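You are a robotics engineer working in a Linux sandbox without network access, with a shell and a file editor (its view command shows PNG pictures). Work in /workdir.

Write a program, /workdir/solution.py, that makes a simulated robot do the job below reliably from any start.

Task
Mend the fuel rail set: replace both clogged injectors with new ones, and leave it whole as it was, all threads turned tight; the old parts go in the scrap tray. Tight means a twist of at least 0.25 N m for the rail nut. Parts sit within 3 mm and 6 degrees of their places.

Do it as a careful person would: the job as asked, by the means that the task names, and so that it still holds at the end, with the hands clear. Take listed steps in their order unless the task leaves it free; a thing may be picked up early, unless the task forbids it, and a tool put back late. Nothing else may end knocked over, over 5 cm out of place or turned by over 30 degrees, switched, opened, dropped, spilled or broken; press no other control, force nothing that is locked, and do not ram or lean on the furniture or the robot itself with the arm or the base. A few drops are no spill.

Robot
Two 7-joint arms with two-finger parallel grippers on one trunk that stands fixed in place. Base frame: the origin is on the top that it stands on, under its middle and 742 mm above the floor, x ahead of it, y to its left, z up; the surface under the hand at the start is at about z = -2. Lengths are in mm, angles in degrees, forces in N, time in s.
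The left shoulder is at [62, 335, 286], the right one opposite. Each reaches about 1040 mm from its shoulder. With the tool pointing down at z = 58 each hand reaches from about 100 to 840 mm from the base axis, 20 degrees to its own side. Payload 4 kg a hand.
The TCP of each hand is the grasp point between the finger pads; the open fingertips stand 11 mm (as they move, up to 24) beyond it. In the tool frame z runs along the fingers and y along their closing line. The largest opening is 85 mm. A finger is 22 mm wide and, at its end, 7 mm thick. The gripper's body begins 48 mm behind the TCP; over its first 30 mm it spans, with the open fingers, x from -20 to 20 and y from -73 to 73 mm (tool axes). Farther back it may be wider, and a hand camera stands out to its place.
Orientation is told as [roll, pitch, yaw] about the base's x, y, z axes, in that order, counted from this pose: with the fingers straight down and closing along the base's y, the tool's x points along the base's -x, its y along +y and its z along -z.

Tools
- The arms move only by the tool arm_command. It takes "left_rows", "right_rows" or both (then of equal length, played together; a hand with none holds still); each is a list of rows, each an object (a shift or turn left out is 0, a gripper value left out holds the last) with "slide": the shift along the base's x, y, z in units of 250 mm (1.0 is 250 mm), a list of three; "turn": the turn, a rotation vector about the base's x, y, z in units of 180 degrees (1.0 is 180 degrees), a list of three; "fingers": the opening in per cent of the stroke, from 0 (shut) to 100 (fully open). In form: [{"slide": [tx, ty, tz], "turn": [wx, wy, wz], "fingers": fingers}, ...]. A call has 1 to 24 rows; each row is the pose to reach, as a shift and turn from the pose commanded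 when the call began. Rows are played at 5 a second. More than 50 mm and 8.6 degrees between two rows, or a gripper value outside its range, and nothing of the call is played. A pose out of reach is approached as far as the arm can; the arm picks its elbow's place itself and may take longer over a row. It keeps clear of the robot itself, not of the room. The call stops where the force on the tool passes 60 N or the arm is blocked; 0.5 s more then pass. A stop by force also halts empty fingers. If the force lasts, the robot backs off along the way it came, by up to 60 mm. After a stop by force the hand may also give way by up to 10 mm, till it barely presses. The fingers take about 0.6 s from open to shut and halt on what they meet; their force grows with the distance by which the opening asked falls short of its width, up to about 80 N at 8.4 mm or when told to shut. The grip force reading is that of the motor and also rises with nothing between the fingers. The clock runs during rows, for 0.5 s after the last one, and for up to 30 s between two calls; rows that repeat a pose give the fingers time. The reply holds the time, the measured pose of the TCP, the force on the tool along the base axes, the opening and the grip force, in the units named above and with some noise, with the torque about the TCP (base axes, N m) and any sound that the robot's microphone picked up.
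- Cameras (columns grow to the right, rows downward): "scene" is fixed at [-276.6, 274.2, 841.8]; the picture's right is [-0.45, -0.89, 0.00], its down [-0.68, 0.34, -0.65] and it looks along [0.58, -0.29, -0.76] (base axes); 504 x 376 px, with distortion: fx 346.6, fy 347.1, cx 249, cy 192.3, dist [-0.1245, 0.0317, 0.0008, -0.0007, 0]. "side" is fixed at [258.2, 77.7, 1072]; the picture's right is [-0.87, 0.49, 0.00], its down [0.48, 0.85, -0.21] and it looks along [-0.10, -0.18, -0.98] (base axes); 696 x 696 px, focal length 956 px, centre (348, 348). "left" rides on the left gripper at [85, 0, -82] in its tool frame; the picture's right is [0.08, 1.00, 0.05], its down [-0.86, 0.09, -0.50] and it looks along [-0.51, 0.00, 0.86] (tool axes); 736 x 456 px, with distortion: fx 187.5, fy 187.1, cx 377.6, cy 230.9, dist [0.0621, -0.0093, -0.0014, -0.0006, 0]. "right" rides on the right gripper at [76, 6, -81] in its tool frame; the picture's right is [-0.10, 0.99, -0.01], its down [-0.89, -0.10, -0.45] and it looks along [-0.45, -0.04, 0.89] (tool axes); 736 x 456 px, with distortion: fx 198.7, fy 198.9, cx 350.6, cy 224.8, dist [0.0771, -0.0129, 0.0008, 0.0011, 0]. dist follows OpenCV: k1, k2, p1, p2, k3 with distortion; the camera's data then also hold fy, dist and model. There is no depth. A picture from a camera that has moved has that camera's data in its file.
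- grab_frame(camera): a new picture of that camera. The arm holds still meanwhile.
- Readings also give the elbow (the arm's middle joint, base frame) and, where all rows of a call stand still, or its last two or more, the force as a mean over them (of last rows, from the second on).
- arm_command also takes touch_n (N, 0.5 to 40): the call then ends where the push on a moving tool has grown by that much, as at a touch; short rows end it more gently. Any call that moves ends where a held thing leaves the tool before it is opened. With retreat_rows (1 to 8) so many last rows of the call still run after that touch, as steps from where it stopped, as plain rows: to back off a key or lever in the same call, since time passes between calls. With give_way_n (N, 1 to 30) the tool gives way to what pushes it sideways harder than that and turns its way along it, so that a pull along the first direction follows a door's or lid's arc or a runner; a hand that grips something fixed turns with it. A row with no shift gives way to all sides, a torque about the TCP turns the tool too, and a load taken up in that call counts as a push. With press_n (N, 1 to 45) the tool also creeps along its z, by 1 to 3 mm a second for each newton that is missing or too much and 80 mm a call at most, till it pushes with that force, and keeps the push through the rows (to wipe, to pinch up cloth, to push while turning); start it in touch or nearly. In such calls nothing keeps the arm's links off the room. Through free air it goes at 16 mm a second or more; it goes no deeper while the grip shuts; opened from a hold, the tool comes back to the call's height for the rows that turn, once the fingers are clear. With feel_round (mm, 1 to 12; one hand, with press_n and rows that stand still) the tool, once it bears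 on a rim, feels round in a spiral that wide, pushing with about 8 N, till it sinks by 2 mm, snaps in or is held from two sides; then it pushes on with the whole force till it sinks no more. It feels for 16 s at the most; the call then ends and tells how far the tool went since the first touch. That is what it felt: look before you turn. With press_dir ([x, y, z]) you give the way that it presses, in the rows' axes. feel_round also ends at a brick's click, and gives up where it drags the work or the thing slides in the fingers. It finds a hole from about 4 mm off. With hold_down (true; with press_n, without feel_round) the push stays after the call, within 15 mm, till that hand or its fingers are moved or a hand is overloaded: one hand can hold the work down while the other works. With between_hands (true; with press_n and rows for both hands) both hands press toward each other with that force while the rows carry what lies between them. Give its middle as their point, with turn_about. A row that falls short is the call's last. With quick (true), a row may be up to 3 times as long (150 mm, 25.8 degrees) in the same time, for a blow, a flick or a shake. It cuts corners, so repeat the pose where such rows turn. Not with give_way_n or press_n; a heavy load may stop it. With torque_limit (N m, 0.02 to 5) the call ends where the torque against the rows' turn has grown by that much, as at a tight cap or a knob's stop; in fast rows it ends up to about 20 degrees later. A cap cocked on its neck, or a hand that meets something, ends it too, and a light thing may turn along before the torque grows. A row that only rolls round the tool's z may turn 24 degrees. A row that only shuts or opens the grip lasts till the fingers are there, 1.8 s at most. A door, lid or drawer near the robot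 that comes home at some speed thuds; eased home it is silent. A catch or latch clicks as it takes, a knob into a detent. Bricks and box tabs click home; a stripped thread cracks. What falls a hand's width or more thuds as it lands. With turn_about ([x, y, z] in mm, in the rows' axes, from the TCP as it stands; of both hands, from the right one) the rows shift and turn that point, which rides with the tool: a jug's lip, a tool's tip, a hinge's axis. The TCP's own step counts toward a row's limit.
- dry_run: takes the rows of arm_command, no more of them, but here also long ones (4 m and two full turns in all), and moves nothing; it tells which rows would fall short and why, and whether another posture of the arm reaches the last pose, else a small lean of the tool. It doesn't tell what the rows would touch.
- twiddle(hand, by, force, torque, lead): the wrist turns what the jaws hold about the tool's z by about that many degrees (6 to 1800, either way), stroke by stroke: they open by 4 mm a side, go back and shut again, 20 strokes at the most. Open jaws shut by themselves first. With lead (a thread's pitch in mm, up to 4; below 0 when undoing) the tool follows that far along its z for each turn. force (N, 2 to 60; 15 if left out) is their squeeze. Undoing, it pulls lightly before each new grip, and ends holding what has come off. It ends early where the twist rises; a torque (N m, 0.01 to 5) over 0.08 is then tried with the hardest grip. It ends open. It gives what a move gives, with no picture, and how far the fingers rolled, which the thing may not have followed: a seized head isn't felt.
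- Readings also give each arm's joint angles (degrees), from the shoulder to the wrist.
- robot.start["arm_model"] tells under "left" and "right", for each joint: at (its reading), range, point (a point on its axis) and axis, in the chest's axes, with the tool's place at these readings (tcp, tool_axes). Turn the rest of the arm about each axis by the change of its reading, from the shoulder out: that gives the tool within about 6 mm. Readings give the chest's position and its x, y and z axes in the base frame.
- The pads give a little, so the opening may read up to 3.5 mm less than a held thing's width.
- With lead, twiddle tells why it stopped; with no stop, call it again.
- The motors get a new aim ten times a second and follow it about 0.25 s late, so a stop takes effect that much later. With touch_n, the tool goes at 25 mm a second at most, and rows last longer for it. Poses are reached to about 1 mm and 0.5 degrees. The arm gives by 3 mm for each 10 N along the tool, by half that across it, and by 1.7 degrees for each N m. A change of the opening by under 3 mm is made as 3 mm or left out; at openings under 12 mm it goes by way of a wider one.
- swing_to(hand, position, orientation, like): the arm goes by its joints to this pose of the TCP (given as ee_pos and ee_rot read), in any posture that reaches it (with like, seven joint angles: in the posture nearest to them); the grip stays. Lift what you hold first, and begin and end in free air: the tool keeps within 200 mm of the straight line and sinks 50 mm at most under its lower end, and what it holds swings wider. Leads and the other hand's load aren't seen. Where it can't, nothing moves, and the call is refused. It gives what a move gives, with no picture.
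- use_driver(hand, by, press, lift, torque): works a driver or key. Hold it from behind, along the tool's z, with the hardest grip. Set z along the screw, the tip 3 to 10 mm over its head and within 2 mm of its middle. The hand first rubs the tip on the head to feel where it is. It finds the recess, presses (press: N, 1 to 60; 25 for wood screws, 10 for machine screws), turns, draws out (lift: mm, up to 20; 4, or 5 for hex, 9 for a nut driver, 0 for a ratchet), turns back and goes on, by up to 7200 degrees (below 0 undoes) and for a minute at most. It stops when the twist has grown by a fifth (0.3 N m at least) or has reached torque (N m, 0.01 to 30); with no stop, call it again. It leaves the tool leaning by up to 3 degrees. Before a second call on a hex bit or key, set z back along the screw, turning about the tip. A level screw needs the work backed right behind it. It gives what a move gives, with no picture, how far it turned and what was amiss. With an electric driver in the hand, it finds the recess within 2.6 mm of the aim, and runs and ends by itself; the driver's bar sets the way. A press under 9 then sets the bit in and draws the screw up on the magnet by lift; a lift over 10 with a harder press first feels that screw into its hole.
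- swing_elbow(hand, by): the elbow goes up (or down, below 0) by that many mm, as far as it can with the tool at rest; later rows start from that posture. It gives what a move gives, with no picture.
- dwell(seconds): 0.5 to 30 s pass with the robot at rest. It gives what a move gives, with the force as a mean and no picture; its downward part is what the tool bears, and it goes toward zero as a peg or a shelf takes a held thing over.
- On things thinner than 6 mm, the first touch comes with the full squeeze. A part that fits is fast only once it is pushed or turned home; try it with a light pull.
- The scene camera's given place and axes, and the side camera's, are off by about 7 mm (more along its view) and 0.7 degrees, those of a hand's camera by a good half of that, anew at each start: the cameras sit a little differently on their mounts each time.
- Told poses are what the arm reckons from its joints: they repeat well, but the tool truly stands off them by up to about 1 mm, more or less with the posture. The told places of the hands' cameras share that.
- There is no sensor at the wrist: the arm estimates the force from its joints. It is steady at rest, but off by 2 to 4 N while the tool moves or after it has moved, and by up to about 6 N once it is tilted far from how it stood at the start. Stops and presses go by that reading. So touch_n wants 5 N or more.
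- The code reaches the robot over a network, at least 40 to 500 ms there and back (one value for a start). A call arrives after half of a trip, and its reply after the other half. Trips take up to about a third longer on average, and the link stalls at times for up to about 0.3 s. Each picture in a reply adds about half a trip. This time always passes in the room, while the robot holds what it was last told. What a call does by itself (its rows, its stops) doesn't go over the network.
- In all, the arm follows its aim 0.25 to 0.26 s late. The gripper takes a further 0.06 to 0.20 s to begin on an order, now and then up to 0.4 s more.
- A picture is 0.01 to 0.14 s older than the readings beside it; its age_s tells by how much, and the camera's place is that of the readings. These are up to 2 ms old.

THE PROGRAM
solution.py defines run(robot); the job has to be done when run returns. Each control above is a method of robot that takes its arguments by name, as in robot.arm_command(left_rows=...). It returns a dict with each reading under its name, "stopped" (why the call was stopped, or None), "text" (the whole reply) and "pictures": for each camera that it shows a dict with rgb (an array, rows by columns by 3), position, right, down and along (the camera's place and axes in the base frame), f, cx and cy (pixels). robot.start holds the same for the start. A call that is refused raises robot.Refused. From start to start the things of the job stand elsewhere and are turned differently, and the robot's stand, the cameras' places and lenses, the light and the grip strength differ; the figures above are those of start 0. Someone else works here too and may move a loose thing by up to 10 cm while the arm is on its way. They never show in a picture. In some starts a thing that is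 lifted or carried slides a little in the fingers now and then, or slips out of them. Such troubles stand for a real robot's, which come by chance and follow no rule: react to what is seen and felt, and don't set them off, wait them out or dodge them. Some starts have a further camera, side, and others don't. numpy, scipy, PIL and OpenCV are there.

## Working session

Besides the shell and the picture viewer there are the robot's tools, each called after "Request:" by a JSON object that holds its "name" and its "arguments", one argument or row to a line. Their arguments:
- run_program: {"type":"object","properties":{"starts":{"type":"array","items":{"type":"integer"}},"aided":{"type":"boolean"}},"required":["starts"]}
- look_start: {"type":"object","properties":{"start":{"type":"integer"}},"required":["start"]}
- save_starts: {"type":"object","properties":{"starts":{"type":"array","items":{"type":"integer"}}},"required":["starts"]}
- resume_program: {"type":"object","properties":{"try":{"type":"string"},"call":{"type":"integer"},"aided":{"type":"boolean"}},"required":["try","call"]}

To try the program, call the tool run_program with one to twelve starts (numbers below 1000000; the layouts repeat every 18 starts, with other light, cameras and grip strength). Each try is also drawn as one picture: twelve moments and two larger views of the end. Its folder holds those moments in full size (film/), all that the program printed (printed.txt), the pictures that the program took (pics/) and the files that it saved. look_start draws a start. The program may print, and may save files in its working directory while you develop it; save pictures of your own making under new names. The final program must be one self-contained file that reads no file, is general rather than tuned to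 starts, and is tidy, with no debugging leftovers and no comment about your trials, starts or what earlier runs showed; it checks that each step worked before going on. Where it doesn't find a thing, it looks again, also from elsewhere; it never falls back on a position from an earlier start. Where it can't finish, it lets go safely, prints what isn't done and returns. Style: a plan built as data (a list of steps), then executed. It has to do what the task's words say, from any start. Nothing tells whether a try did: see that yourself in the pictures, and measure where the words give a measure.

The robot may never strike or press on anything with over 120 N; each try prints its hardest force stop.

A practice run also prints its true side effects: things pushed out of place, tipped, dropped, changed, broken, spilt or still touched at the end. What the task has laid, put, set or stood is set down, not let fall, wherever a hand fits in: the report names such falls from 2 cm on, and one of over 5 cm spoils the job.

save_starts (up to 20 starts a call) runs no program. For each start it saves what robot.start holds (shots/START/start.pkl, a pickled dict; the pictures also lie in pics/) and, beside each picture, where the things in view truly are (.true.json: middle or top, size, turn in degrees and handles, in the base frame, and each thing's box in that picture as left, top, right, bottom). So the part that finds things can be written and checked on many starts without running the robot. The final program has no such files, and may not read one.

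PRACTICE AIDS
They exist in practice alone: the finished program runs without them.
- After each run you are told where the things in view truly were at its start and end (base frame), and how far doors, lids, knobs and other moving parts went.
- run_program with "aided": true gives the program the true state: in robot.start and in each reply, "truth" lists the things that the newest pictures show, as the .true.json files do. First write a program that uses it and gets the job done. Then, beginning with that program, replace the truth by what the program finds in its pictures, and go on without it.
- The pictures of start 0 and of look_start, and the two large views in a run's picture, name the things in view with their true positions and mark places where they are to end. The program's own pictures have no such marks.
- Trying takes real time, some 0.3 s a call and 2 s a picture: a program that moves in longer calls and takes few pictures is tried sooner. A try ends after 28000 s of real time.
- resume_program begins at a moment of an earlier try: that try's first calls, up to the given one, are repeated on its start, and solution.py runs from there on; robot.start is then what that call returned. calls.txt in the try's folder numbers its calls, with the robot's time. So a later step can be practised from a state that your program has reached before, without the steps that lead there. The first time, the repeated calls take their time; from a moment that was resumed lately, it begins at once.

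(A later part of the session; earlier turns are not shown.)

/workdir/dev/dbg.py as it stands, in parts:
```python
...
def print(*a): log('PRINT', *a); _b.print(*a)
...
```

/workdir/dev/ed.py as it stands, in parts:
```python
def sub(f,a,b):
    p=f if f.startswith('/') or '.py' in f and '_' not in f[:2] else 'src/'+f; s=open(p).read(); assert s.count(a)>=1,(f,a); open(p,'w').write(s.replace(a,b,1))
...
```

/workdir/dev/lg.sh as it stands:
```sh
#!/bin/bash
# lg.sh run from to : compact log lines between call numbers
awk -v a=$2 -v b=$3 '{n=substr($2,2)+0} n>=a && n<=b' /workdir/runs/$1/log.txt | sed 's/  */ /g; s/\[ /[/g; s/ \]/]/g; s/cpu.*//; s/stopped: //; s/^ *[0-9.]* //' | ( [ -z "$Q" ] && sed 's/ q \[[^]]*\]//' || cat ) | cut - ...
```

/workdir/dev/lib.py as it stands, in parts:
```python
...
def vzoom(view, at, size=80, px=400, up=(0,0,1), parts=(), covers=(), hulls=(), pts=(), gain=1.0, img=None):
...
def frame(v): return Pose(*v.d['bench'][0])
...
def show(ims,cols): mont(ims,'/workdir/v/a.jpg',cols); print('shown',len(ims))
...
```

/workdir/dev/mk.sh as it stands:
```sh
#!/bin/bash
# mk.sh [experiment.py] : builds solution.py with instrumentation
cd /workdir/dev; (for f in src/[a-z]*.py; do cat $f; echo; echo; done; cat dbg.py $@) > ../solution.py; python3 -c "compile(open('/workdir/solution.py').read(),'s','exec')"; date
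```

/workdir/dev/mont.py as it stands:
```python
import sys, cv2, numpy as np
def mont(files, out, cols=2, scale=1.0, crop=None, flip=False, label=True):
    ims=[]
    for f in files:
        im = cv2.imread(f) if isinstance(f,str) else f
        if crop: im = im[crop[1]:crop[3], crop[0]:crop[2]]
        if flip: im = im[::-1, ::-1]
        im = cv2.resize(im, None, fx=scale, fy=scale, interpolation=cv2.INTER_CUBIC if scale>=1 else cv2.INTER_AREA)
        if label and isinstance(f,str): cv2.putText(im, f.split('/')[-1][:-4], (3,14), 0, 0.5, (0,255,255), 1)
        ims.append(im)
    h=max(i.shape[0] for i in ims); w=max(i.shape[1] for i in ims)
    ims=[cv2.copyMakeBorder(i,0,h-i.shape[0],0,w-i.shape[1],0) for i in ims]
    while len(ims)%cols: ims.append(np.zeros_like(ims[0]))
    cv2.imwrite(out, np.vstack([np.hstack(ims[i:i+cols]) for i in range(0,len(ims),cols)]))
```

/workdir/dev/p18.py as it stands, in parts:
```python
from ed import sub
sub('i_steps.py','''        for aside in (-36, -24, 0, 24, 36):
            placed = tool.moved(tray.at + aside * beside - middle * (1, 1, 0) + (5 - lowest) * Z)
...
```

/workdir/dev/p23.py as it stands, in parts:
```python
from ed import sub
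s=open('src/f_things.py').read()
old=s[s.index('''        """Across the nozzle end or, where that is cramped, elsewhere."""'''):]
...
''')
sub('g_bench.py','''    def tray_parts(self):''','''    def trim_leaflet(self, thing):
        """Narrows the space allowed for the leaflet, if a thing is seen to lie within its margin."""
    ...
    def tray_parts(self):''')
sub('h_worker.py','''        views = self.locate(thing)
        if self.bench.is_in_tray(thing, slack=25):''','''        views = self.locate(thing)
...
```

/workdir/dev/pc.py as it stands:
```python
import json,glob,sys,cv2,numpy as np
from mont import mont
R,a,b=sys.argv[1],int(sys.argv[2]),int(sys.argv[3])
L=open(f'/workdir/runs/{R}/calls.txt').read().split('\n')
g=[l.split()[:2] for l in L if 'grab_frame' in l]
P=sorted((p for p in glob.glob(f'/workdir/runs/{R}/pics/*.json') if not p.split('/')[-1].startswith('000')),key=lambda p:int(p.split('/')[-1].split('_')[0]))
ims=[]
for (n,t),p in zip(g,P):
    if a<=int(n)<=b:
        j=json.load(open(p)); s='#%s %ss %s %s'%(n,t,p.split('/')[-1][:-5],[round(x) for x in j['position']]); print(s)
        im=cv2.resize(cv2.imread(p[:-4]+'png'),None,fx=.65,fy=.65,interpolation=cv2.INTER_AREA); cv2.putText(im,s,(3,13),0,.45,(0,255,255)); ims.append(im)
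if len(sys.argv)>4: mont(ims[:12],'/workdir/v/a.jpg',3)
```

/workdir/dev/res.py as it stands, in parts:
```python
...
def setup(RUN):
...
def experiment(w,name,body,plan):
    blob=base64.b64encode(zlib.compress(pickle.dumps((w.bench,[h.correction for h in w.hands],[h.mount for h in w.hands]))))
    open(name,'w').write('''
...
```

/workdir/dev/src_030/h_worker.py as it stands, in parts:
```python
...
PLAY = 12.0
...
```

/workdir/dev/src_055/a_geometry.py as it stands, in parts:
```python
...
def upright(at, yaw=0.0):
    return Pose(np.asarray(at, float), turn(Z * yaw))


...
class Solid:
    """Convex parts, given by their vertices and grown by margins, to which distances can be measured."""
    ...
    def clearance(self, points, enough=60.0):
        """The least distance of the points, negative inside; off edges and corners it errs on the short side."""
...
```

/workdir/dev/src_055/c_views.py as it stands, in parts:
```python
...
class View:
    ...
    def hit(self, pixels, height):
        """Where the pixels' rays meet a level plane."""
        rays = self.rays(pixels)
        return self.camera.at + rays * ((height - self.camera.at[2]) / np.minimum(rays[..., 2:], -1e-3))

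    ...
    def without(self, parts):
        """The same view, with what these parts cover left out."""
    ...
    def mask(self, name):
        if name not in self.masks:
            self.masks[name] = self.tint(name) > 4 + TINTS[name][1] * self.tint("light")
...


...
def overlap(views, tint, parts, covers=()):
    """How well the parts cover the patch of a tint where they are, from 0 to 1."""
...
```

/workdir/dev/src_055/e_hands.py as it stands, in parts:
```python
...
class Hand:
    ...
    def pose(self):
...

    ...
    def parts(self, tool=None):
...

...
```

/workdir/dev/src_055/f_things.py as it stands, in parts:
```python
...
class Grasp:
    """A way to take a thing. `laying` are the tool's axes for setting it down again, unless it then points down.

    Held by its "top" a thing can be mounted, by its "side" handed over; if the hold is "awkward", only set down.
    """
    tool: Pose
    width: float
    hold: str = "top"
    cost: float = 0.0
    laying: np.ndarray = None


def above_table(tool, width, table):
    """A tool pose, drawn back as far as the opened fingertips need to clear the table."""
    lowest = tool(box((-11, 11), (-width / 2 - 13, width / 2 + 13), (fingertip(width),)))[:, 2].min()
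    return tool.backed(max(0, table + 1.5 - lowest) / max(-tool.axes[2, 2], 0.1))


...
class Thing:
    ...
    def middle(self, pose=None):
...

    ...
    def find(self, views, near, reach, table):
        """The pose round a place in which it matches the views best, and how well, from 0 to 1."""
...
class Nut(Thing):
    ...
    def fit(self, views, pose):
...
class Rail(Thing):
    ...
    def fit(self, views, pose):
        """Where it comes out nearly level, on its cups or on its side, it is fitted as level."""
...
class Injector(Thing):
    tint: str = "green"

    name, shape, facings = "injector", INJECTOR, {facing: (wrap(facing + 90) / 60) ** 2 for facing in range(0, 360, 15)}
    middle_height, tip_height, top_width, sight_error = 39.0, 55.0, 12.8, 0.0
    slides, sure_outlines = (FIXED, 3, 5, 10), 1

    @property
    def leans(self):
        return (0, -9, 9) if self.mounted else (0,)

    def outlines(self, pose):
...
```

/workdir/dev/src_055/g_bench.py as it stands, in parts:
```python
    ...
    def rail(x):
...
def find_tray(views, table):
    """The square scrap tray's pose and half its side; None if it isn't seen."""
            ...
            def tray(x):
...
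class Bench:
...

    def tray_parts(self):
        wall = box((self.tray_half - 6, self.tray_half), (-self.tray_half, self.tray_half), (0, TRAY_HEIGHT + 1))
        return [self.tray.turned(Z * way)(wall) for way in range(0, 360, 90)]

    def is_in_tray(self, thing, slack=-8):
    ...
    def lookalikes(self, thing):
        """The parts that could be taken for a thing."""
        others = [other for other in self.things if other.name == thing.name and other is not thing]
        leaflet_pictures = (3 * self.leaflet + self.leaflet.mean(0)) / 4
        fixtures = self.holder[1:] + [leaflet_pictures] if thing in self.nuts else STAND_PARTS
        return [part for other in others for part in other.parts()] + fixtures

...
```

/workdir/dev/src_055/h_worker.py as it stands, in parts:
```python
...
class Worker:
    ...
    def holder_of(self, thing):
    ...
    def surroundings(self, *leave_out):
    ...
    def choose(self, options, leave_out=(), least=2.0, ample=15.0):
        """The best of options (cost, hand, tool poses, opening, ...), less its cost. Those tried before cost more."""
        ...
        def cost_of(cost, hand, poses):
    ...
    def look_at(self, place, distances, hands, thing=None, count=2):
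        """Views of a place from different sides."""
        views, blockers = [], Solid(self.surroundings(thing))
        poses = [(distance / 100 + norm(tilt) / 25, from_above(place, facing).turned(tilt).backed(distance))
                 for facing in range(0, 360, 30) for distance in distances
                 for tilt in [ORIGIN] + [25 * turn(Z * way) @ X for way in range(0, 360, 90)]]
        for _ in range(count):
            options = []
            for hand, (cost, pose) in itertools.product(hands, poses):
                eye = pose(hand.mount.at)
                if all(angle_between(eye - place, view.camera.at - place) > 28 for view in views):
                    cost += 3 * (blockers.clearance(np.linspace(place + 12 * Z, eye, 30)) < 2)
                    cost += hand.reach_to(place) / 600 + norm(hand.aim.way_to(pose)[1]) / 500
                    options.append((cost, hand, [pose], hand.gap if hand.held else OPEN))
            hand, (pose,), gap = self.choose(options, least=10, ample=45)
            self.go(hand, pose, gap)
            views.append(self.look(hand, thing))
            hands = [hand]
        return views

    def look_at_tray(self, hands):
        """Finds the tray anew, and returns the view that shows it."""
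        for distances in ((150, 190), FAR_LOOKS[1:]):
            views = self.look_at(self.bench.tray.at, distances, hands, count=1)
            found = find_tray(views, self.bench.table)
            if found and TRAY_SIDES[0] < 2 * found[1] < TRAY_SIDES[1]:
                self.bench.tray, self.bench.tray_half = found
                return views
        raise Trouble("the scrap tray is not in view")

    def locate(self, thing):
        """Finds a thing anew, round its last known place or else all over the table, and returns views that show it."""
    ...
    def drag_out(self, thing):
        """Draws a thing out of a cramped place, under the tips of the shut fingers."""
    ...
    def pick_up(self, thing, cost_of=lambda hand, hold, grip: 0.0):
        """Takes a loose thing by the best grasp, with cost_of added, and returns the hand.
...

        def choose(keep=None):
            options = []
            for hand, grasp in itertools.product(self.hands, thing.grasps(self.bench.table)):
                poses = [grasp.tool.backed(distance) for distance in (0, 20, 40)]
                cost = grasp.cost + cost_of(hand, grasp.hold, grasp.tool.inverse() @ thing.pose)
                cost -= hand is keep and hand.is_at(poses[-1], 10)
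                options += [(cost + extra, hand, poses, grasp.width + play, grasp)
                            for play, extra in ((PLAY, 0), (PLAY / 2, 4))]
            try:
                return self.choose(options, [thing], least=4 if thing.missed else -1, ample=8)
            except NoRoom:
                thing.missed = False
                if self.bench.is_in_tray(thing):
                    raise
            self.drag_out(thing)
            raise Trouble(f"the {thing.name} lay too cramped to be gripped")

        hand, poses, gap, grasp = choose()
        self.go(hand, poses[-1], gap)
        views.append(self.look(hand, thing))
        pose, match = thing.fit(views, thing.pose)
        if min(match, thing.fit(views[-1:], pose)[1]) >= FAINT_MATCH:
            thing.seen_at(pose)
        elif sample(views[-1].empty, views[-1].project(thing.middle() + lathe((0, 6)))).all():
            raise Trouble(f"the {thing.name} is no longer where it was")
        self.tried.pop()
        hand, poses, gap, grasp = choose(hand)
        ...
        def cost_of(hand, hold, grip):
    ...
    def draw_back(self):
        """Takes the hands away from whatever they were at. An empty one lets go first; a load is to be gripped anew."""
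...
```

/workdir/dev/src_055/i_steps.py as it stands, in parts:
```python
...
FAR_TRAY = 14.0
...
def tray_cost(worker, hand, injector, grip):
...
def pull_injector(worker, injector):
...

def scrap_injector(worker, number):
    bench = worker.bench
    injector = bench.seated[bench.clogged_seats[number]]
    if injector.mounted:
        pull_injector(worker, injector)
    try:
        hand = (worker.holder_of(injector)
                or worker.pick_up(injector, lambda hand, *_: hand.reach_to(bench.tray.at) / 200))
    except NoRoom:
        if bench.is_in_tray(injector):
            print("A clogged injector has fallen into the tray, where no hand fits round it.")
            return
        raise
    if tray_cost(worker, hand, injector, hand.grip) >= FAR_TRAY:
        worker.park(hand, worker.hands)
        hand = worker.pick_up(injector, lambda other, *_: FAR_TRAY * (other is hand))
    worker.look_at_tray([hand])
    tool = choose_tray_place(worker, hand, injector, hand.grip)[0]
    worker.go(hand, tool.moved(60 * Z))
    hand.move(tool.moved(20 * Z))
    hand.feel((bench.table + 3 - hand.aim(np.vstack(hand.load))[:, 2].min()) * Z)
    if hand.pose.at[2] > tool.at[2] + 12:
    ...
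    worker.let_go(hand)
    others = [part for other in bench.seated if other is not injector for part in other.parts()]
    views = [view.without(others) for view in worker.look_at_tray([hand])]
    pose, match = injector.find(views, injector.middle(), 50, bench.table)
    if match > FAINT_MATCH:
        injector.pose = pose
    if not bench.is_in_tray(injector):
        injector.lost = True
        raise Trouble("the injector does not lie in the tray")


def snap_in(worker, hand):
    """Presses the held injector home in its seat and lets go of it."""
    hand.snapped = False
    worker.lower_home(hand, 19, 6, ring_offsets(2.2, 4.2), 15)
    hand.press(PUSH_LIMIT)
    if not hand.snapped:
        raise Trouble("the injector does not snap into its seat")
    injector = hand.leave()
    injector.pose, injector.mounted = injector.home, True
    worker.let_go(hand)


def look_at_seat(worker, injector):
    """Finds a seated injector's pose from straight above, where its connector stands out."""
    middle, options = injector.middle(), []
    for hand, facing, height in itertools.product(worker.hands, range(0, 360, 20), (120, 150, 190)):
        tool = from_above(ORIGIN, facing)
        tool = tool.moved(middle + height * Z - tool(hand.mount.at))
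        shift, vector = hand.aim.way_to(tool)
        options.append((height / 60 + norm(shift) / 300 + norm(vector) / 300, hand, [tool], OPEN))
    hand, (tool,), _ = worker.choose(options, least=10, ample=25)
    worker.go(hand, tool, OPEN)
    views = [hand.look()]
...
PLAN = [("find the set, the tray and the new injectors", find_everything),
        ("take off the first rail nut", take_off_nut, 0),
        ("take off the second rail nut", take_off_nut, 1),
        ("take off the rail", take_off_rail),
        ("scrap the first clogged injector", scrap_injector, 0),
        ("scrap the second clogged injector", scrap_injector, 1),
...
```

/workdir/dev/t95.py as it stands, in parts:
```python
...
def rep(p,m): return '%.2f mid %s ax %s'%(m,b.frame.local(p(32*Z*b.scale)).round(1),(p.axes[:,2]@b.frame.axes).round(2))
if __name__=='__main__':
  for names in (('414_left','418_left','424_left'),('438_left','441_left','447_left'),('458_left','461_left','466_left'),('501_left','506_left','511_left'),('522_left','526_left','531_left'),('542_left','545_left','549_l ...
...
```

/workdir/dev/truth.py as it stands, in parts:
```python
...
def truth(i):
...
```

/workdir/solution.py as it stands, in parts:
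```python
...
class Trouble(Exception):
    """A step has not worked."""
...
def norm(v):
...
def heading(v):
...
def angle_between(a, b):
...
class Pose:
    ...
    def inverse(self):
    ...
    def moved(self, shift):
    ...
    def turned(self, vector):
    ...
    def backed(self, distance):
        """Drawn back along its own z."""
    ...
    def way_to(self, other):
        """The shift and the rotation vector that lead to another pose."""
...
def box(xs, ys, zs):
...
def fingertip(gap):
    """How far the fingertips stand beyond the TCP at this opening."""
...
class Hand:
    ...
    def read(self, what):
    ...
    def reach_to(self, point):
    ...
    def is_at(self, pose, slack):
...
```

View /workdir/v/a.jpg

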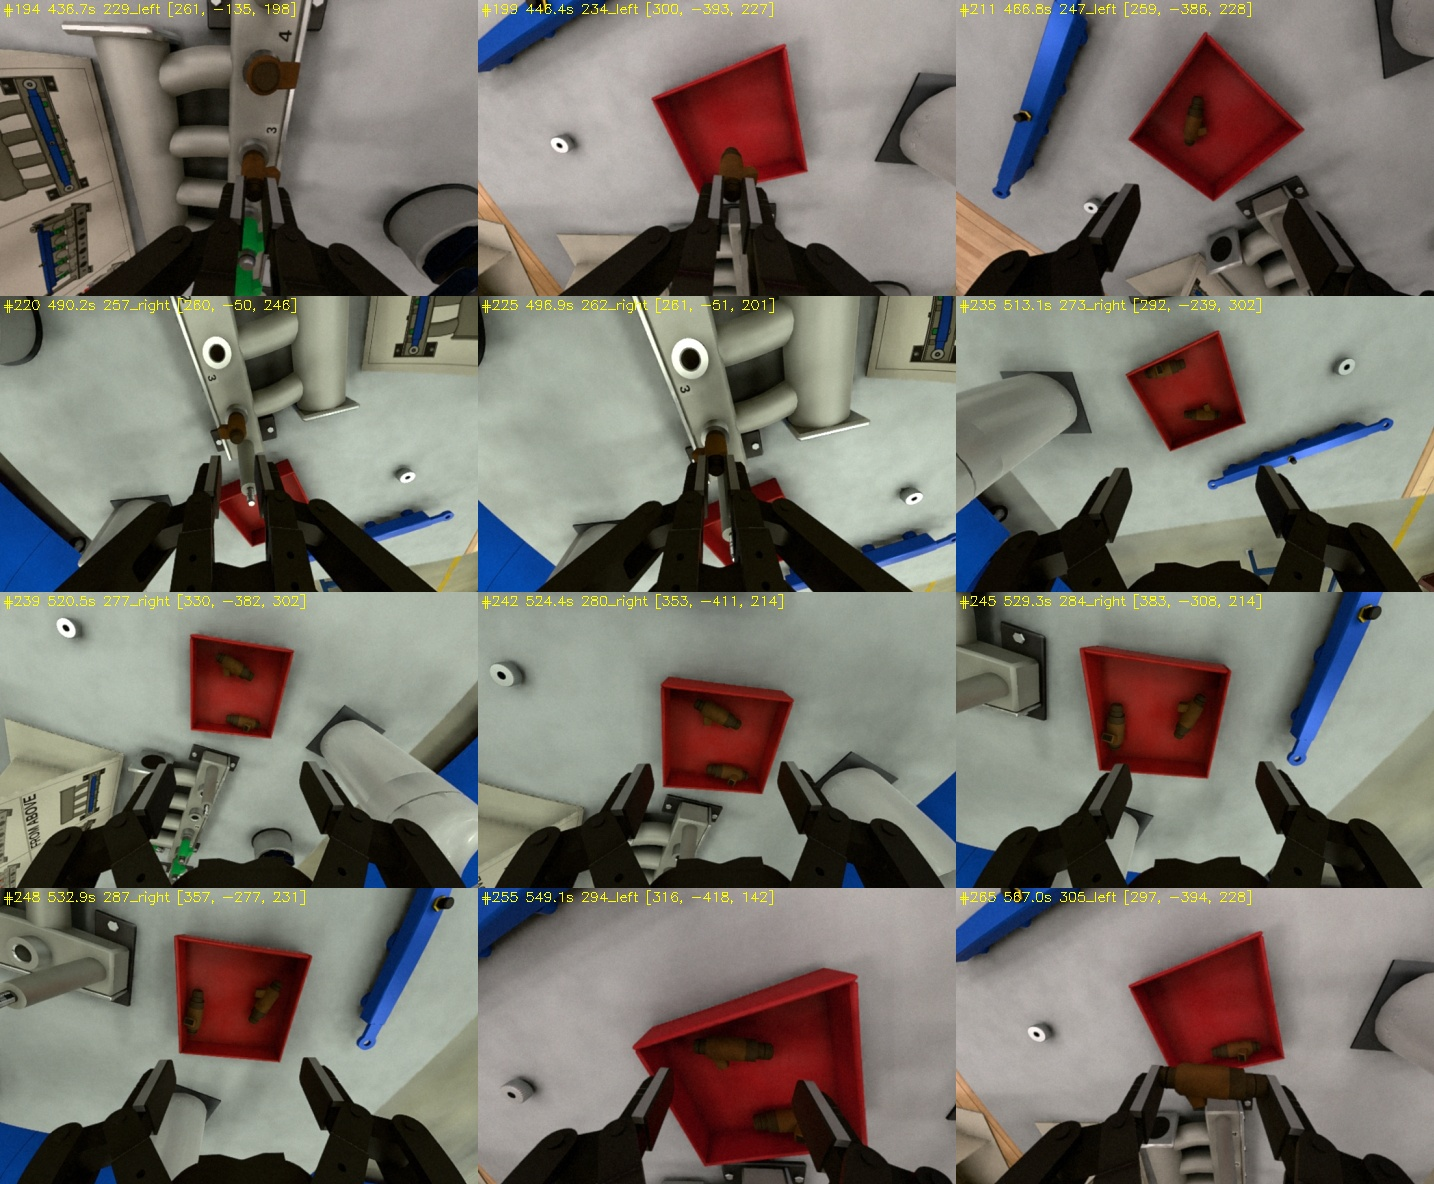

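```bash
cd /workdir/dev; cat > t99.py <<'E'
from res import *
def screens(S,points,eye): return [part for part, faces in zip(S.parts, S.faces) if ((faces @ (*eye, 1) < 0) & ((points @ faces[:, :3].T > -faces[:, 3]).mean(0) > 0.8)).any()]
def prep(R,first_view):
    w,b,look=setup(R); a,inj=[b.seated[k] for k in b.clogged_seats]
    for k in range(4): b.seated[k].home=b.seated[k].pose
    for t in (a,inj,b.rail,*b.nuts): t.mounted=False
    inj.lost=True; inj.pose=upright((0,0,-500))
    v=look(first_view,a); b.tray,b.tray_half=find_tray([v],b.table); a.pose,m=a.find([v],b.tray.at+14*Z,70,b.table)
    print(R,'tray',b.tray.at,b.tray_half,'first',a.middle(),round(m,2),a.pose.axes[:,2]); return w,b,look,a,inj
if __name__=='__main__':
  print(sorted(os.listdir('/workdir/runs/055_start186/pics'))[38:52])
  for R,fv,prs in (('055_start180','247_left',[('273_right','277_right'),('280_right','284_right')]),('055_start186',sys.argv[1],[('259_right','263_right'),('267_right','270_right'),('273_right','276_right'),('287_right','290_right'),('293_right','296_right')])):
    w,b,look,a,inj=prep(R,fv)
    for pr in prs:
        vs=[look(n,inj) for n in pr]; va=[look(n,a) for n in pr]
        p,m=a.find(va,a.middle(),40,b.table); print(' ',pr,'first now',a.middle(p),round(m,2),p.axes[:,2],'overlap at old pose',round(a.overlap(va),2))
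        near_=np.array([255,-275,12.]) if '180' in R else np.array([367,-250,10.])
        p,m=inj.find(vs,near_,40,b.table); S=Solid(w.surroundings(inj)); vm=[v.without(screens(S,np.vstack(inj.parts(p)),v.camera.at)) for v in vs]; p2,m2=inj.fit(vm,p)
        print('     second',inj.middle(p),round(m,2),p.axes[:,2],'masked',inj.middle(p2),round(m2,2),p2.axes[:,2],'sight',[[round(S.clearance(np.linspace(inj.middle(p)+h*Z,v.camera.at,n)),1) for h,n in ((12,30),(12,120),(0,120))] for v in vs])
E
python3 pc.py 055_start186 170 207; python3 t99.py $(python3 pc.py 055_start186 170 197 | tail -2 | head -1 | awk '{print $3}')
```

```text
#175 417.6s 213_left [274, 102, 248]
#179 423.8s 217_left [274, 103, 202]
#184 435.8s 222_left [324, -290, 225]
#194 458.3s 233_left [396, -211, 227]
#198 467.2s 238_left [284, 30, 247]
#202 473.4s 242_left [284, 29, 202]
#207 484.6s 247_left [325, -290, 227]
['177_right.json', '177_right.png', '197_left.json', '197_left.png', '203_left.json', '203_left.png', '213_left.json', '213_left.png', '217_left.json', '217_left.png', '222_left.json', '222_left.png', '233_left.json', '233_left.png']
055_start180 tray [ 291.6  -315.26   -1.9 ] 67.07279698757588 first [ 310.09 -325.61   12.72] 0.8 [ 0.61  0.79 -0.01]
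  ('273_right', '277_right') first now [ 315.97 -345.27   12.42] 0.81 [ 1.   -0.    0.04] overlap at old pose 0.09
     second [ 248.08 -276.89   11.92] 0.76 [-0.97 -0.26  0.02] masked [ 248.06 -276.89   11.89] 0.82 [-0.97 -0.26  0.03] sight [[7.9, 7.4, 6.6], [8.7, 8.7, 8.7]]
  ('280_right', '284_right') first now [ 316.07 -345.25   12.3 ] 0.76 [ 1.   -0.    0.01] overlap at old pose 0.11
     second [ 248.35 -276.88   11.64] 0.79 [-0.97 -0.26  0.01] masked [ 248.32 -276.87   11.61] 0.79 [-0.97 -0.26  0.01] sight [[8.8, 8.8, 8.8], [8.8, 8.8, 8.8]]
055_start186 tray [ 319.01 -214.95   -8.79] 68.74310599975101 first [ 314.11 -170.78   12.88] 0.57 [-0.99 -0.01  0.14]
  ('259_right', '263_right') first now [ 329.6  -170.27    7.36] 0.83 [-0.87  0.5   0.02] overlap at old pose 0.32
     second [ 372.51 -239.52    7.  ] 0.69 [0.07 1.   0.02] masked [ 372.51 -239.7     7.11] 0.7 [0.07 1.   0.03] sight [[8.9, 8.9, 8.9], [8.9, 8.9, 8.9]]
  ('267_right', '270_right') first now [ 329.98 -170.39    7.6 ] 0.83 [-0.87  0.49 -0.  ] overlap at old pose 0.22
     second [ 371.33 -244.21   19.25] 0.47 [ 0.24 -0.89  0.39] masked [ 371.   -244.33   16.56] 0.47 [ 0.31 -0.88  0.36] sight [[10.0, 9.9, 9.7], [7.7, 7.6, 3.3]]
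  ('273_right', '276_right') first now [ 330.   -170.14    7.8 ] 0.82 [-0.87  0.5   0.01] overlap at old pose 0.22
     second [ 369.91 -245.55   15.7 ] 0.44 [-0.29  0.85 -0.44] masked [ 371.99 -246.66   11.83] 0.43 [-0.26  0.84 -0.47] sight [[8.6, 7.3, 3.7], [11.2, 11.2, 10.9]]
  ('287_right', '290_right') first now [ 329.92 -170.27    7.74] 0.82 [-0.87  0.5  -0.  ] overlap at old pose 0.27
     second [ 369.04 -242.57    9.99] 0.46 [-0.07 -0.98 -0.16] masked [ 372.11 -240.29   15.94] 0.52 [-0.13 -0.97 -0.23] sight [[8.6, 8.3, 6.2], [7.3, 6.2, 2.6]]
  ('293_right', '296_right') first now [ 330.14 -170.49    8.13] 0.81 [-0.87  0.49 -0.  ] overlap at old pose 0.23
     second [ 363.8  -247.7     3.37] 0.47 [ 0.3  -0.93  0.24] masked [ 363.41 -247.79    2.83] 0.48 [ 0.3  -0.92  0.24] sight [[10.6, 9.9, 7.7], [7.7, 7.2, 3.9]]
```

```bash
cd /workdir/dev; sed -n 200,280p src/c_views.py; cat > t100.py <<'E'
from t99 import *
w,b,look,a,inj=prep('055_start186','233_left')
p,m=inj.find([look(n,inj) for n in ('259_right','263_right')],np.array([367,-250,10.]),40,b.table)
ims=[];ms=[]
for n in ('259_right','267_right','270_right','276_right','287_right','290_right','326_right'):
    v=look(n,inj); P=inj.middle(p)
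    if n[:3]=='326': P=v.hit(np.array([325.,243.]),8)
    ims.append(vzoom(v,P,100,215,up=(0,1,0),gain=3,parts=inj.parts(p)[:2])); ms.append(vzoom(v,P,100,215,up=(0,1,0),img=np.dstack([v.mask('brown')*200]*3).astype(np.uint8),parts=inj.parts(p)[:2]))
show(ims+ms,7)
E
python3 t100.py
```

```text
def falls(view, tint, pixels, normals):
    """By how much a tint falls along the normals; "any" takes any change of colour, "line" a dark line."""
    def at(name, offset):
        return sample(view.tint(name), pixels + offset * normals)

    if tint == "line":
        return np.minimum(at("light", -1.8), at("light", 1.8)) - at("light", 0)
    if tint == "any":
        return np.sqrt(sum((at(name, -0.8) - at(name, 0.8)) ** 2 for name in ("light", "blue", "red")))
    return at(tint, -0.8) - at(tint, 0.8)


def find_edges(view, tint, pixels, normals, reach):
    """Where the tint falls most steeply along each normal, within reach pixels, and by how much."""
    steps = np.arange(-reach, reach + 0.01, 0.25)
    fall = falls(view, tint, pixels[:, None] + normals[:, None] * steps[:, None], normals[:, None])
    peak = (fall * (1 - 0.3 * (steps / reach) ** 2)).argmax(1)
    strength = fall[np.arange(len(peak)), peak]
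    weight = np.clip(fall - 0.6 * strength[:, None], 1e-9, None) * (abs(steps - steps[peak][:, None]) < 1.6)
    return pixels + normals * ((weight * steps).sum(1) / weight.sum(1))[:, None], strength


def align(views, shape, spreads, reaches=(6, 4, 3, 2.5, 2.5)):
    """Fits a shape's outlines to the edges in the views.

    shape(x) lists (tint, parts, covers); each x is expected within its spread of zero.
    Returns x and, for each outline, the share of it that then lies on an edge.
    """
    spreads = np.array(spreads, float)
    x = np.zeros(len(spreads))
    shares = np.zeros(len(shape(x)))
    for reach in reaches:
        shapes = [shape(x)] + [shape(x + step) for step in np.diag(spreads * 1e-3)]
        slopes, misses, strengths, owners = [], [], [], []
        for (k, (tint, parts, covers)), view in itertools.product(enumerate(shapes[0]), views):
            weights, normals = outline(view, parts, covers)
            if len(weights) < 4:
                continue
            pixels = view.project(weights @ np.array([np.vstack(version[k][1]) for version in shapes]))
            edges, strength = find_edges(view, tint, pixels[0], normals, reach)
            slopes.append(((pixels[1:] - pixels[0]) * normals).sum(2).T * 1e3)
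            misses.append(((edges - pixels[0]) * normals).sum(1))
            strengths.append(np.clip(strength / max(np.percentile(strength, 60), 8.0), 0, 1))
            owners += [k] * len(weights)
        if not slopes:
            break
        slopes, misses, strengths = np.vstack(slopes), np.concatenate(misses), np.concatenate(strengths)
        change = np.zeros(len(x))
        for slack in np.geomspace(reach / 2, reach / 6, 5):
            weighted = slopes.T * strengths ** 2 / (1 + ((misses - slopes @ change) / slack) ** 2)
            change = np.linalg.solve(weighted @ slopes + np.eye(len(x)), weighted @ misses - x / spreads)
        x = x + change * spreads
        on_edge = (abs(misses - slopes @ change) < 1.0) & (strengths > 0.35)
        shares = np.bincount(owners, on_edge, len(shares)) / np.maximum(np.bincount(owners, None, len(shares)), 1)
    return x, shares


def overlap(views, tint, parts, covers=()):
    """How well the parts cover the patch of a tint where they are, from 0 to 1."""
    middle, both, either = np.vstack(parts).mean(0), 0, 1
    for view in views:
        pixels = view.project(np.vstack(parts))
        span = 1.4 * np.ptp(pixels, axis=0).max()
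        corner = (pixels.min(0) + pixels.max(0) - span) / 2
        grid = corner + np.dstack(np.meshgrid(np.arange(96), np.arange(96))) * span / 96
        drawn = np.zeros((96, 96), np.uint8)
        for part in parts:
            paint(drawn, (view.project(part) - corner) * 96 / span)
        for cover in covers:
            if norm(cover.mean(0) - view.camera.at) < norm(middle - view.camera.at):
                paint(drawn, (view.project(cover) - corner) * 96 / span, 2)
        counted = (drawn < 2) & (sample(view.clear, grid) > 0.99)
        seen = sample(view.mask(tint), grid)[counted] > 0.5
        both, either = both + np.sum(seen & (drawn[counted] > 0)), either + np.sum(seen | (drawn[counted] > 0))
    return both / either
055_start186 tray [ 319.56 -214.25   -8.79] 68.80050355198601 first [ 330.25 -169.63    7.91] 0.84 [-0.88  0.48 -0.01]
shown 14
```

View /workdir/v/a.jpg

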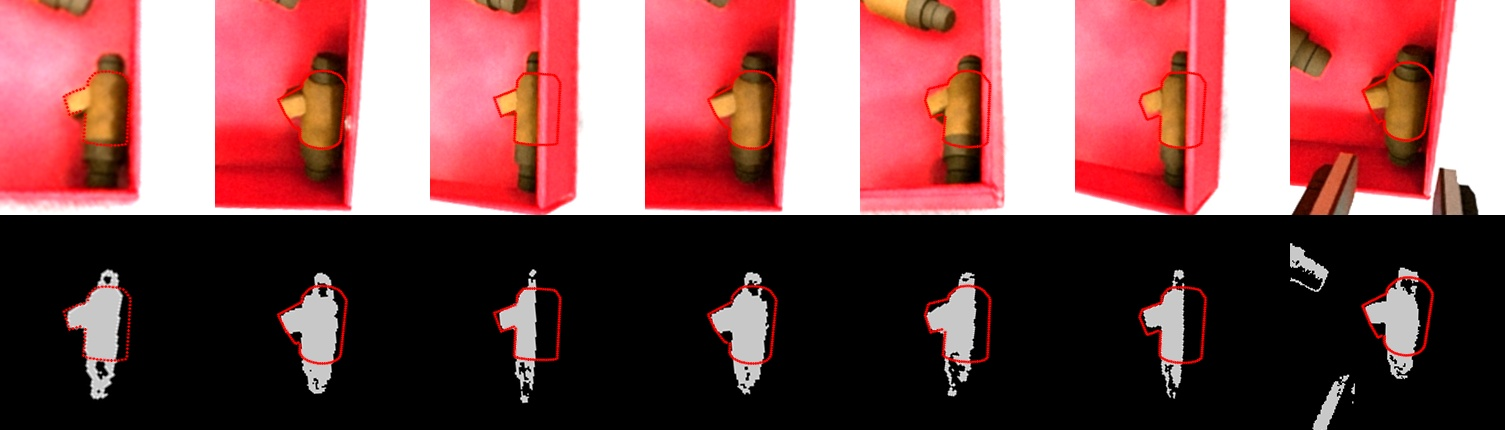

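```bash
cd /workdir/dev; cat > p24.py <<'E'
from ed import sub
# lines of sight
sub('h_worker.py','''                    cost += 3 * (blockers.clearance(np.linspace(place + 12 * Z, eye, 30)) < 2)
''','''                    cost += 3 * (blockers.clearance(np.linspace(place + 12 * Z, eye, 30)) < 2)
                    cost -= max(0, blockers.clearance(np.linspace(place, eye, 60), 10)) / 4 if thing else 0
''')
# nothing else between the pads
sub('f_things.py','''    laying: np.ndarray = None

''','''    laying: np.ndarray = None

    def sweep(self):
        """Points that the pads pass as they shut, and a little beyond: whatever is there gets gripped as well."""
        across = self.width / 2 + np.arange(-6, PLAY / 2 + 1, 2)
        return self.tool(box((-9, 0, 9), (*across, *-across), fingertip(self.width) - np.array([3, 15, 30])))

''')
s=open('src/h_worker.py').read()
old=s[s.index("        def choose(keep=None):"):s.index("        hand, poses, gap, grasp = choose()\n")]
new='''        def choose(keep=None):
            options, obstacles = [], Solid(self.surroundings(thing))
            grasps = [grasp for grasp in thing.grasps(self.bench.table) if obstacles.clearance(grasp.sweep(), 0) > -1.5]
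            for hand, grasp in itertools.product(self.hands, grasps):
                poses = [grasp.tool.backed(distance) for distance in (0, 20, 40)]
                cost = grasp.cost + cost_of(hand, grasp.hold, grasp.tool.inverse() @ thing.pose)
                cost -= hand is keep and hand.is_at(poses[-1], 10)
                options += [(cost + extra, hand, poses, grasp.width + play, grasp)
                            for play, extra in ((PLAY, 0), (PLAY / 2, 4))]
            with contextlib.suppress(NoRoom):
                return self.choose(options, [thing], least=4 if thing.missed else -1, ample=8)
            thing.missed = False
            self.drag_out(thing)
            raise Trouble(f"the {thing.name} lay too cramped to be gripped")

'''
sub('h_worker.py',old,new)
# the tray and what lies in it
sub('h_worker.py','self.bench.tray, self.bench.tray_half = found','self.bench.move_tray(*found)')
sub('g_bench.py','''    def tray_parts(self):''','''    def move_tray(self, pose, half):
        """Notes where the tray stands now. What was laid in it has gone along."""
        pose = pose.turned(Z * 90 * round(pose.way_to(self.tray)[1][2] / 90))
        for injector in self.seated:
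            if injector.scrapped:
                injector.pose = pose @ self.tray.inverse() @ injector.pose
        self.tray, self.tray_half = pose, half

    def tray_parts(self):''')
sub('g_bench.py','''if other.name == thing.name and other is not thing]''','''if other.name == thing.name and other is not thing and not other.lost]''')
sub('f_things.py','''    tint: str = "green"
''','''    tint: str = "green"
    scrapped: bool = False
''')
s=open('src/i_steps.py').read()
old=s[s.index("def scrap_injector"):s.index("    if tray_cost(worker, hand, injector, hand.grip) >= FAR_TRAY:")]
new='''def pick_up_clogged(worker, injector):
    """Takes up a fallen clogged injector and returns the hand; None if it lies in the tray and cannot be gripped."""
    for _ in range(4):
        try:
            return worker.pick_up(injector, lambda hand, *_: hand.reach_to(worker.bench.tray.at) / 200)
        except Trouble as trouble:
            if injector.lost or not worker.bench.is_in_tray(injector):
                raise
            print(f"Trouble in the scrap tray: {trouble}.")
            worker.draw_back()
    return None


def lay_in_tray(worker, injector):
    bench = worker.bench
    hand = worker.holder_of(injector) or pick_up_clogged(worker, injector)
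    if hand is None:
        print("Not done: a clogged injector has fallen into the tray and could not be laid down anew.")
        return
'''
sub('i_steps.py',old,new)
sub('i_steps.py','''        raise Trouble("the injector does not lie in the tray")

''','''        raise Trouble("the injector does not lie in the tray")


def check_scrapped(worker, injector):
    """Looks whether an injector still lies as it was laid in the tray; if not, it can't be told from a fallen one."""
    worker.look_at_tray(worker.hands)
    laid = injector.pose
    worker.locate(injector)
    shift = norm(injector.middle() - injector.middle(laid))
    injector.scrapped = shift < 6 and angle_between(injector.pose.axes[:, 2], laid.axes[:, 2]) < 20


def scrap_injector(worker, number):
    *earlier, injector = (worker.bench.seated[seat] for seat in worker.bench.clogged_seats[:number + 1])
    if injector.mounted:
        pull_injector(worker, injector)
    for one, other in itertools.permutations((injector, *earlier), 2):
        if one.lost and other.scrapped:
            check_scrapped(worker, other)
    for one in (injector, *earlier):
        if not one.scrapped:
            lay_in_tray(worker, one)
            one.scrapped = True

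''')
E
python3 p24.py; grep -n "bench.tray\b.*=\|tray_half =" src/*.py mock.py | cut -c1-140
cat > t101.py <<'E'
from t99 import *
from truth import truth
R=sys.argv[1]
w,b,look,a,inj=prep(R,{'055_start186':'233_left','055_start180':'247_left'}[R])
r=[t for t in truth(R[-3:]) if t['name']=='fuel rail'][0]; n=[np.array(t['centre']) for t in truth(R[-3:]) if t['name']=='rail nut']
b.scale=norm((n[0]-n[1])[:2])/316; dz=r['centre'][2]-123*b.scale-b.table; b.frame=upright((*r['centre'][:2],b.table+dz),heading(b.frame.axes[:,0])); b.tray=b.tray.moved(dz*Z); print(dz,b.scale)
for t in b.things: t.scale=b.scale
if '186' in R: b.nuts[0].pose=upright((445,525,b.table)); b.nuts[1].pose=upright((521,-175,b.table)); b.rail.pose=upright((170,-200,b.table),-83); inj.pose=upright((330,-235,100))
else: b.nuts[0].pose=upright((420,474,b.table)); b.nuts[1].pose=upright((469,-275,b.table)); b.rail.pose=upright((470,-400,b.table),-140); inj.pose=upright((292,-315,100))
a.scrapped=True
experiment(w,'e27.py','',"PLAN[:]=[('restore',restore),PLAN[5],PLAN[-1]]\nATTEMPTS=4")
E
python3 t101.py 055_start186 && ./mk.sh e27.py; sed -n 208,218p ../runs/055_start186/calls.txt | tr '\n' ';'
```

```text
src/g_bench.py:161:        self.tray, self.tray_half = find_tray(views, self.table) or (None, None)
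src/g_bench.py:225:        self.tray, self.tray_half = pose, half
src/h_worker.py:145:            views = self.look_at(self.bench.tray.at, distances, hands, count=1)
055_start186 tray [ 319.56 -214.25   -8.79] 68.79907389789318 first [ 330.25 -169.63    7.91] 0.84 [-0.88  0.48 -0.01]
0.8612399353239937 1.0075871843095954
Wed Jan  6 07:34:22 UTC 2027
208 486.4 s dry_run;209 491.1 s arm_command;210 492.3 s arm_command;211 494.3 s arm_command;212 494.9 s dry_run;213 501.3 s arm_command;214 503.4 s arm_command;215 504.8 s arm_command;216 505.3 s dry_run;217 508.9 s arm_command;218 509.2 s grab_frame;
```

Request:
{"name": "resume_program", "arguments": {
  "try": "055_start186",
  "call": 218,
  "aided": true
}}

```text
start 186: the program ran to its end; ended at 660 s after 78 calls; force stops 0; side effects: none; picture: runs/057_start186/film.png
truly, at the start (base frame, mm): fuel rail middle [274.0, 70.0, 116.0], turned -83.0 degrees; port injector middle [85.0, 178.0, 2.0], turned 139.0 degrees; port injector middle [167.0, 49.0, 2.0], turned -42.0 degrees; port injector middle [274.0, 33.0, 70.0], turned -83.0 degrees; port injector middle [283.0, -39.0, 70.0], turned -83.0 degrees; rail nut middle [255.0, 228.0, 133.0], turned 71.0 degrees; rail nut middle [294.0, -88.0, 135.0], turned 139.0 degrees; clogged injector middle [265.0, 105.0, 70.0], turned -83.0 degrees; clogged injector middle [256.0, 177.0, 70.0], turned -83.0 degrees; scrap tray inside top [319.0, -214.0, -3.0], turned 89.0 degrees; leaflet middle [545.0, 180.0, 129.0], turned -83.0 degrees; scrap tray middle [319.0, -214.0, 11.0], turned -91.0 degrees
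truly, at the end (base frame, mm): fuel rail middle [170.0, -200.0, 16.0], turned -83.0 degrees; port injector middle [85.0, 178.0, 2.0], turned 139.0 degrees; port injector middle [167.0, 49.0, 2.0], turned -42.0 degrees; port injector middle [274.0, 33.0, 70.0], turned -83.0 degrees; port injector middle [283.0, -39.0, 70.0], turned -83.0 degrees; rail nut middle [445.0, 525.0, 0.0], turned 92.0 degrees; rail nut middle [521.0, -175.0, 0.0], turned -44.0 degrees; clogged injector middle [295.0, -228.0, 6.0], turned -169.0 degrees; clogged injector middle [348.0, -166.0, 6.0], turned -110.0 degrees; scrap tray inside top [328.0, -212.0, -3.0], turned 89.0 degrees
Trouble in the scrap tray: the injector lay too cramped to be gripped.
Not done: the pads slip on a rail nut before it is surely tight.
```

```bash
cd /workdir/dev; W=150 ./lg.sh 057_start186 0 78 | grep -v "view \|<travel\|unwind" | head -40; python3 t101.py 055_start180 && ./mk.sh e27.py
```

```text
#0 STEP restore
#0 STEP scrap the second clogged injector
#11 SEE injector find match 0.80 [338.2 -169.6 6.1] yaw -123.9 tilt 89.1 | err [-0.8 -0.6 0.1] yaw -120.0 tilt 90 
#18 SEE injector find match 0.71 [367. -246.1 7.9] yaw -6.9 tilt 89.8 | err [-1. -0.1 1.9] yaw 176.0 tilt 90 
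#26 SEE injector find match 0.69 [367.2 -246. 6.7] yaw 177.3 tilt 89.7 | err [-0.8 0. 0.7] yaw 176.0 tilt 90 
#33 R shift<feel<drag_out [366.1 -232.5 41.8] [18.9 -7. 178.8] g 0.0 F [0 -2 -1] T 0.03 stopped in row 17 (right hand): the force on the tool changed 
#34 R shift<feel<drag_out [366.1 -232.7 41.8] [19. -7. 178.8] g 0.0 F [1 -1 -2] T -0.04 stopped in row 4 (right hand): the force on the tool changed b
#35 R shift<drag_out<choose [366. -232.6 41.6] [19.1 -6.8 178.7] g 0.0 F [1 -3 7] T -0.02
#36 R shift<drag_out<choose [332.6 -204.3 41.3] [19.1 -6.6 178.7] g 0.0 F [3 -5 8] T -0.04
#37 R follow<move<drag_out [330.9 -203.8 62.2] [18.9 -7. 178.8] g 0.0 F [1 -3 -2] T -0.17
#37 PRINT Trouble in the scrap tray: the injector lay too cramped to be gripped.
#38 R set_gap<draw_back<pick_up_clogged [330.9 -203.8 62.] [18.9 -7. 178.8] g 6.1 F [1 -3 -2] T -0.17
#39 R shift<draw_back<pick_up_clogged [334.2 -193.9 90.4] [18.9 -7. 178.8] g 6.1 F [0 -3 -2] T -0.2
#46 SEE injector find match 0.84 [331.8 -217.2 6.6] yaw 175.5 tilt 90.1 | err [-0.2 -0.2 0.6] yaw 176.0 tilt 90 
#54 SEE injector fit match 0.81 [332. -217.1 6.8] yaw 175.5 tilt 90.1 | err [-0. -0.1 0.8] yaw 176.0 tilt 90 
#54 SEE injector fit match 0.78 [332.2 -216.3 7.7] yaw -179.5 tilt 89.3 | err [0.2 0.7 1.7] yaw 176.0 tilt 90 
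#55 R follow<move<settle [336.3 -231.2 43.5] [-0.2 -13.1 -94.] g 30.0 F [2 -3 0] T -0.07
#56 R shift<feel<close_on [335.5 -235.6 24.1] [-0.2 -13.1 -94.1] g 29.6 F [1 -2 -2] T 0.11
#57 R set_gap<close_on<pick_up [335.5 -235.5 24.3] [-0.1 -13. -94.1] g 18.8 F [1 -2 -1] T 0.11
#58 R shift<lift<pick_up [336.2 -235.8 53.9] [-0.1 -13. -94.1] g 18.8 F [0 -3 -4] T -0.21
#65 R follow<move<lay_in_tray [304.6 -245.3 42.8] [-10.8 -10.6 -74.7] g 18.8 F [1 -3 -2] T -0.04
#66 R shift<feel<lay_in_tray [304.7 -245. 24.5] [-10.9 -10.6 -74.7] g 18.8 F [3 -2 0] T -0.02 stopped in row 12 (right hand): the force on the tool ch
#67 R set_gap<let_go<lay_in_tray [304.9 -244.8 25.] [-10.8 -10.5 -74.7] g 31.2 F [1 -2 0] T -0.05
#68 R follow<move<let_go [309.5 -237.3 58.7] [-10.8 -10.5 -74.7] g 31.2 F [2 -5 -1] T -0.4
#73 SEE injector find match 0.81 [295.4 -227. 8.4] yaw -155.2 tilt 87.8 | err [0.4 1. 2.4] yaw -169.0 tilt 90 
#73 STEP bring the hands clear
#76 PRINT Not done: the pads slip on a rail nut before it is surely tight.
055_start180 tray [ 291.6  -315.26   -1.9 ] 67.07279698757588 first [ 310.09 -325.61   12.72] 0.8 [ 0.61  0.79 -0.01]
-0.40004732896007056 0.9536296711783052
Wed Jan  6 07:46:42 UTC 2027
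```

Request:
{"name": "resume_program", "arguments": {
  "try": "055_start180",
  "call": 235,
  "aided": true
}}

```text
start 180: the program ran to its end; ended at 846 s after 168 calls; force stops 0; side effects: inj old was dropped, not set down; clogged injector was let fall 12 cm into its place; picture: runs/058_start180/film.png
truly, at the start (base frame, mm): fuel rail middle [235.0, -24.0, 115.0], turned -80.0 degrees; port injector middle [214.0, 76.0, 72.0], turned -80.0 degrees; port injector middle [225.0, 9.0, 72.0], turned -80.0 degrees; port injector middle [276.0, 147.0, 8.0], turned 54.0 degrees; port injector middle [32.0, 200.0, 7.0], turned -103.0 degrees; rail nut middle [210.0, 124.0, 133.0], turned -71.0 degrees; rail nut middle [261.0, -173.0, 132.0], turned -149.0 degrees; clogged injector middle [236.0, -59.0, 72.0], turned -80.0 degrees; clogged injector middle [248.0, -127.0, 72.0], turned -80.0 degrees; scrap tray inside top [292.0, -315.0, 2.0], turned 113.0 degrees; leaflet middle [484.0, 116.0, 128.0], turned -84.0 degrees; scrap tray middle [292.0, -315.0, 16.0], turned -67.0 degrees
truly, at the end (base frame, mm): fuel rail middle [470.0, -424.0, 20.0], turned -155.0 degrees; port injector middle [214.0, 76.0, 72.0], turned -80.0 degrees; port injector middle [225.0, 9.0, 72.0], turned -80.0 degrees; port injector middle [276.0, 147.0, 8.0], turned 57.0 degrees; port injector middle [32.0, 200.0, 7.0], turned -103.0 degrees; rail nut middle [397.0, 476.0, 5.0], turned 50.0 degrees; rail nut middle [520.0, -275.0, 5.0], turned 88.0 degrees; clogged injector middle [292.0, -333.0, 11.0], turned 112.0 degrees; clogged injector middle [273.0, -303.0, 11.0], turned -83.0 degrees; scrap tray inside top [290.0, -314.0, 2.0],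 turned 112.0 degrees; scrap tray middle [290.0, -314.0, 16.0], turned -68.0 degrees
Trouble in the scrap tray: the injector lay too cramped to be gripped.
Trouble in the scrap tray: the injector lay too cramped to be gripped.
Trouble in the scrap tray: the injector lay too cramped to be gripped.
Trouble in the scrap tray: the injector lay too cramped to be gripped.
Not done: a clogged injector has fallen into the tray and could not be laid down anew.
Not done: the pads slip on a rail nut before it is surely tight.
```

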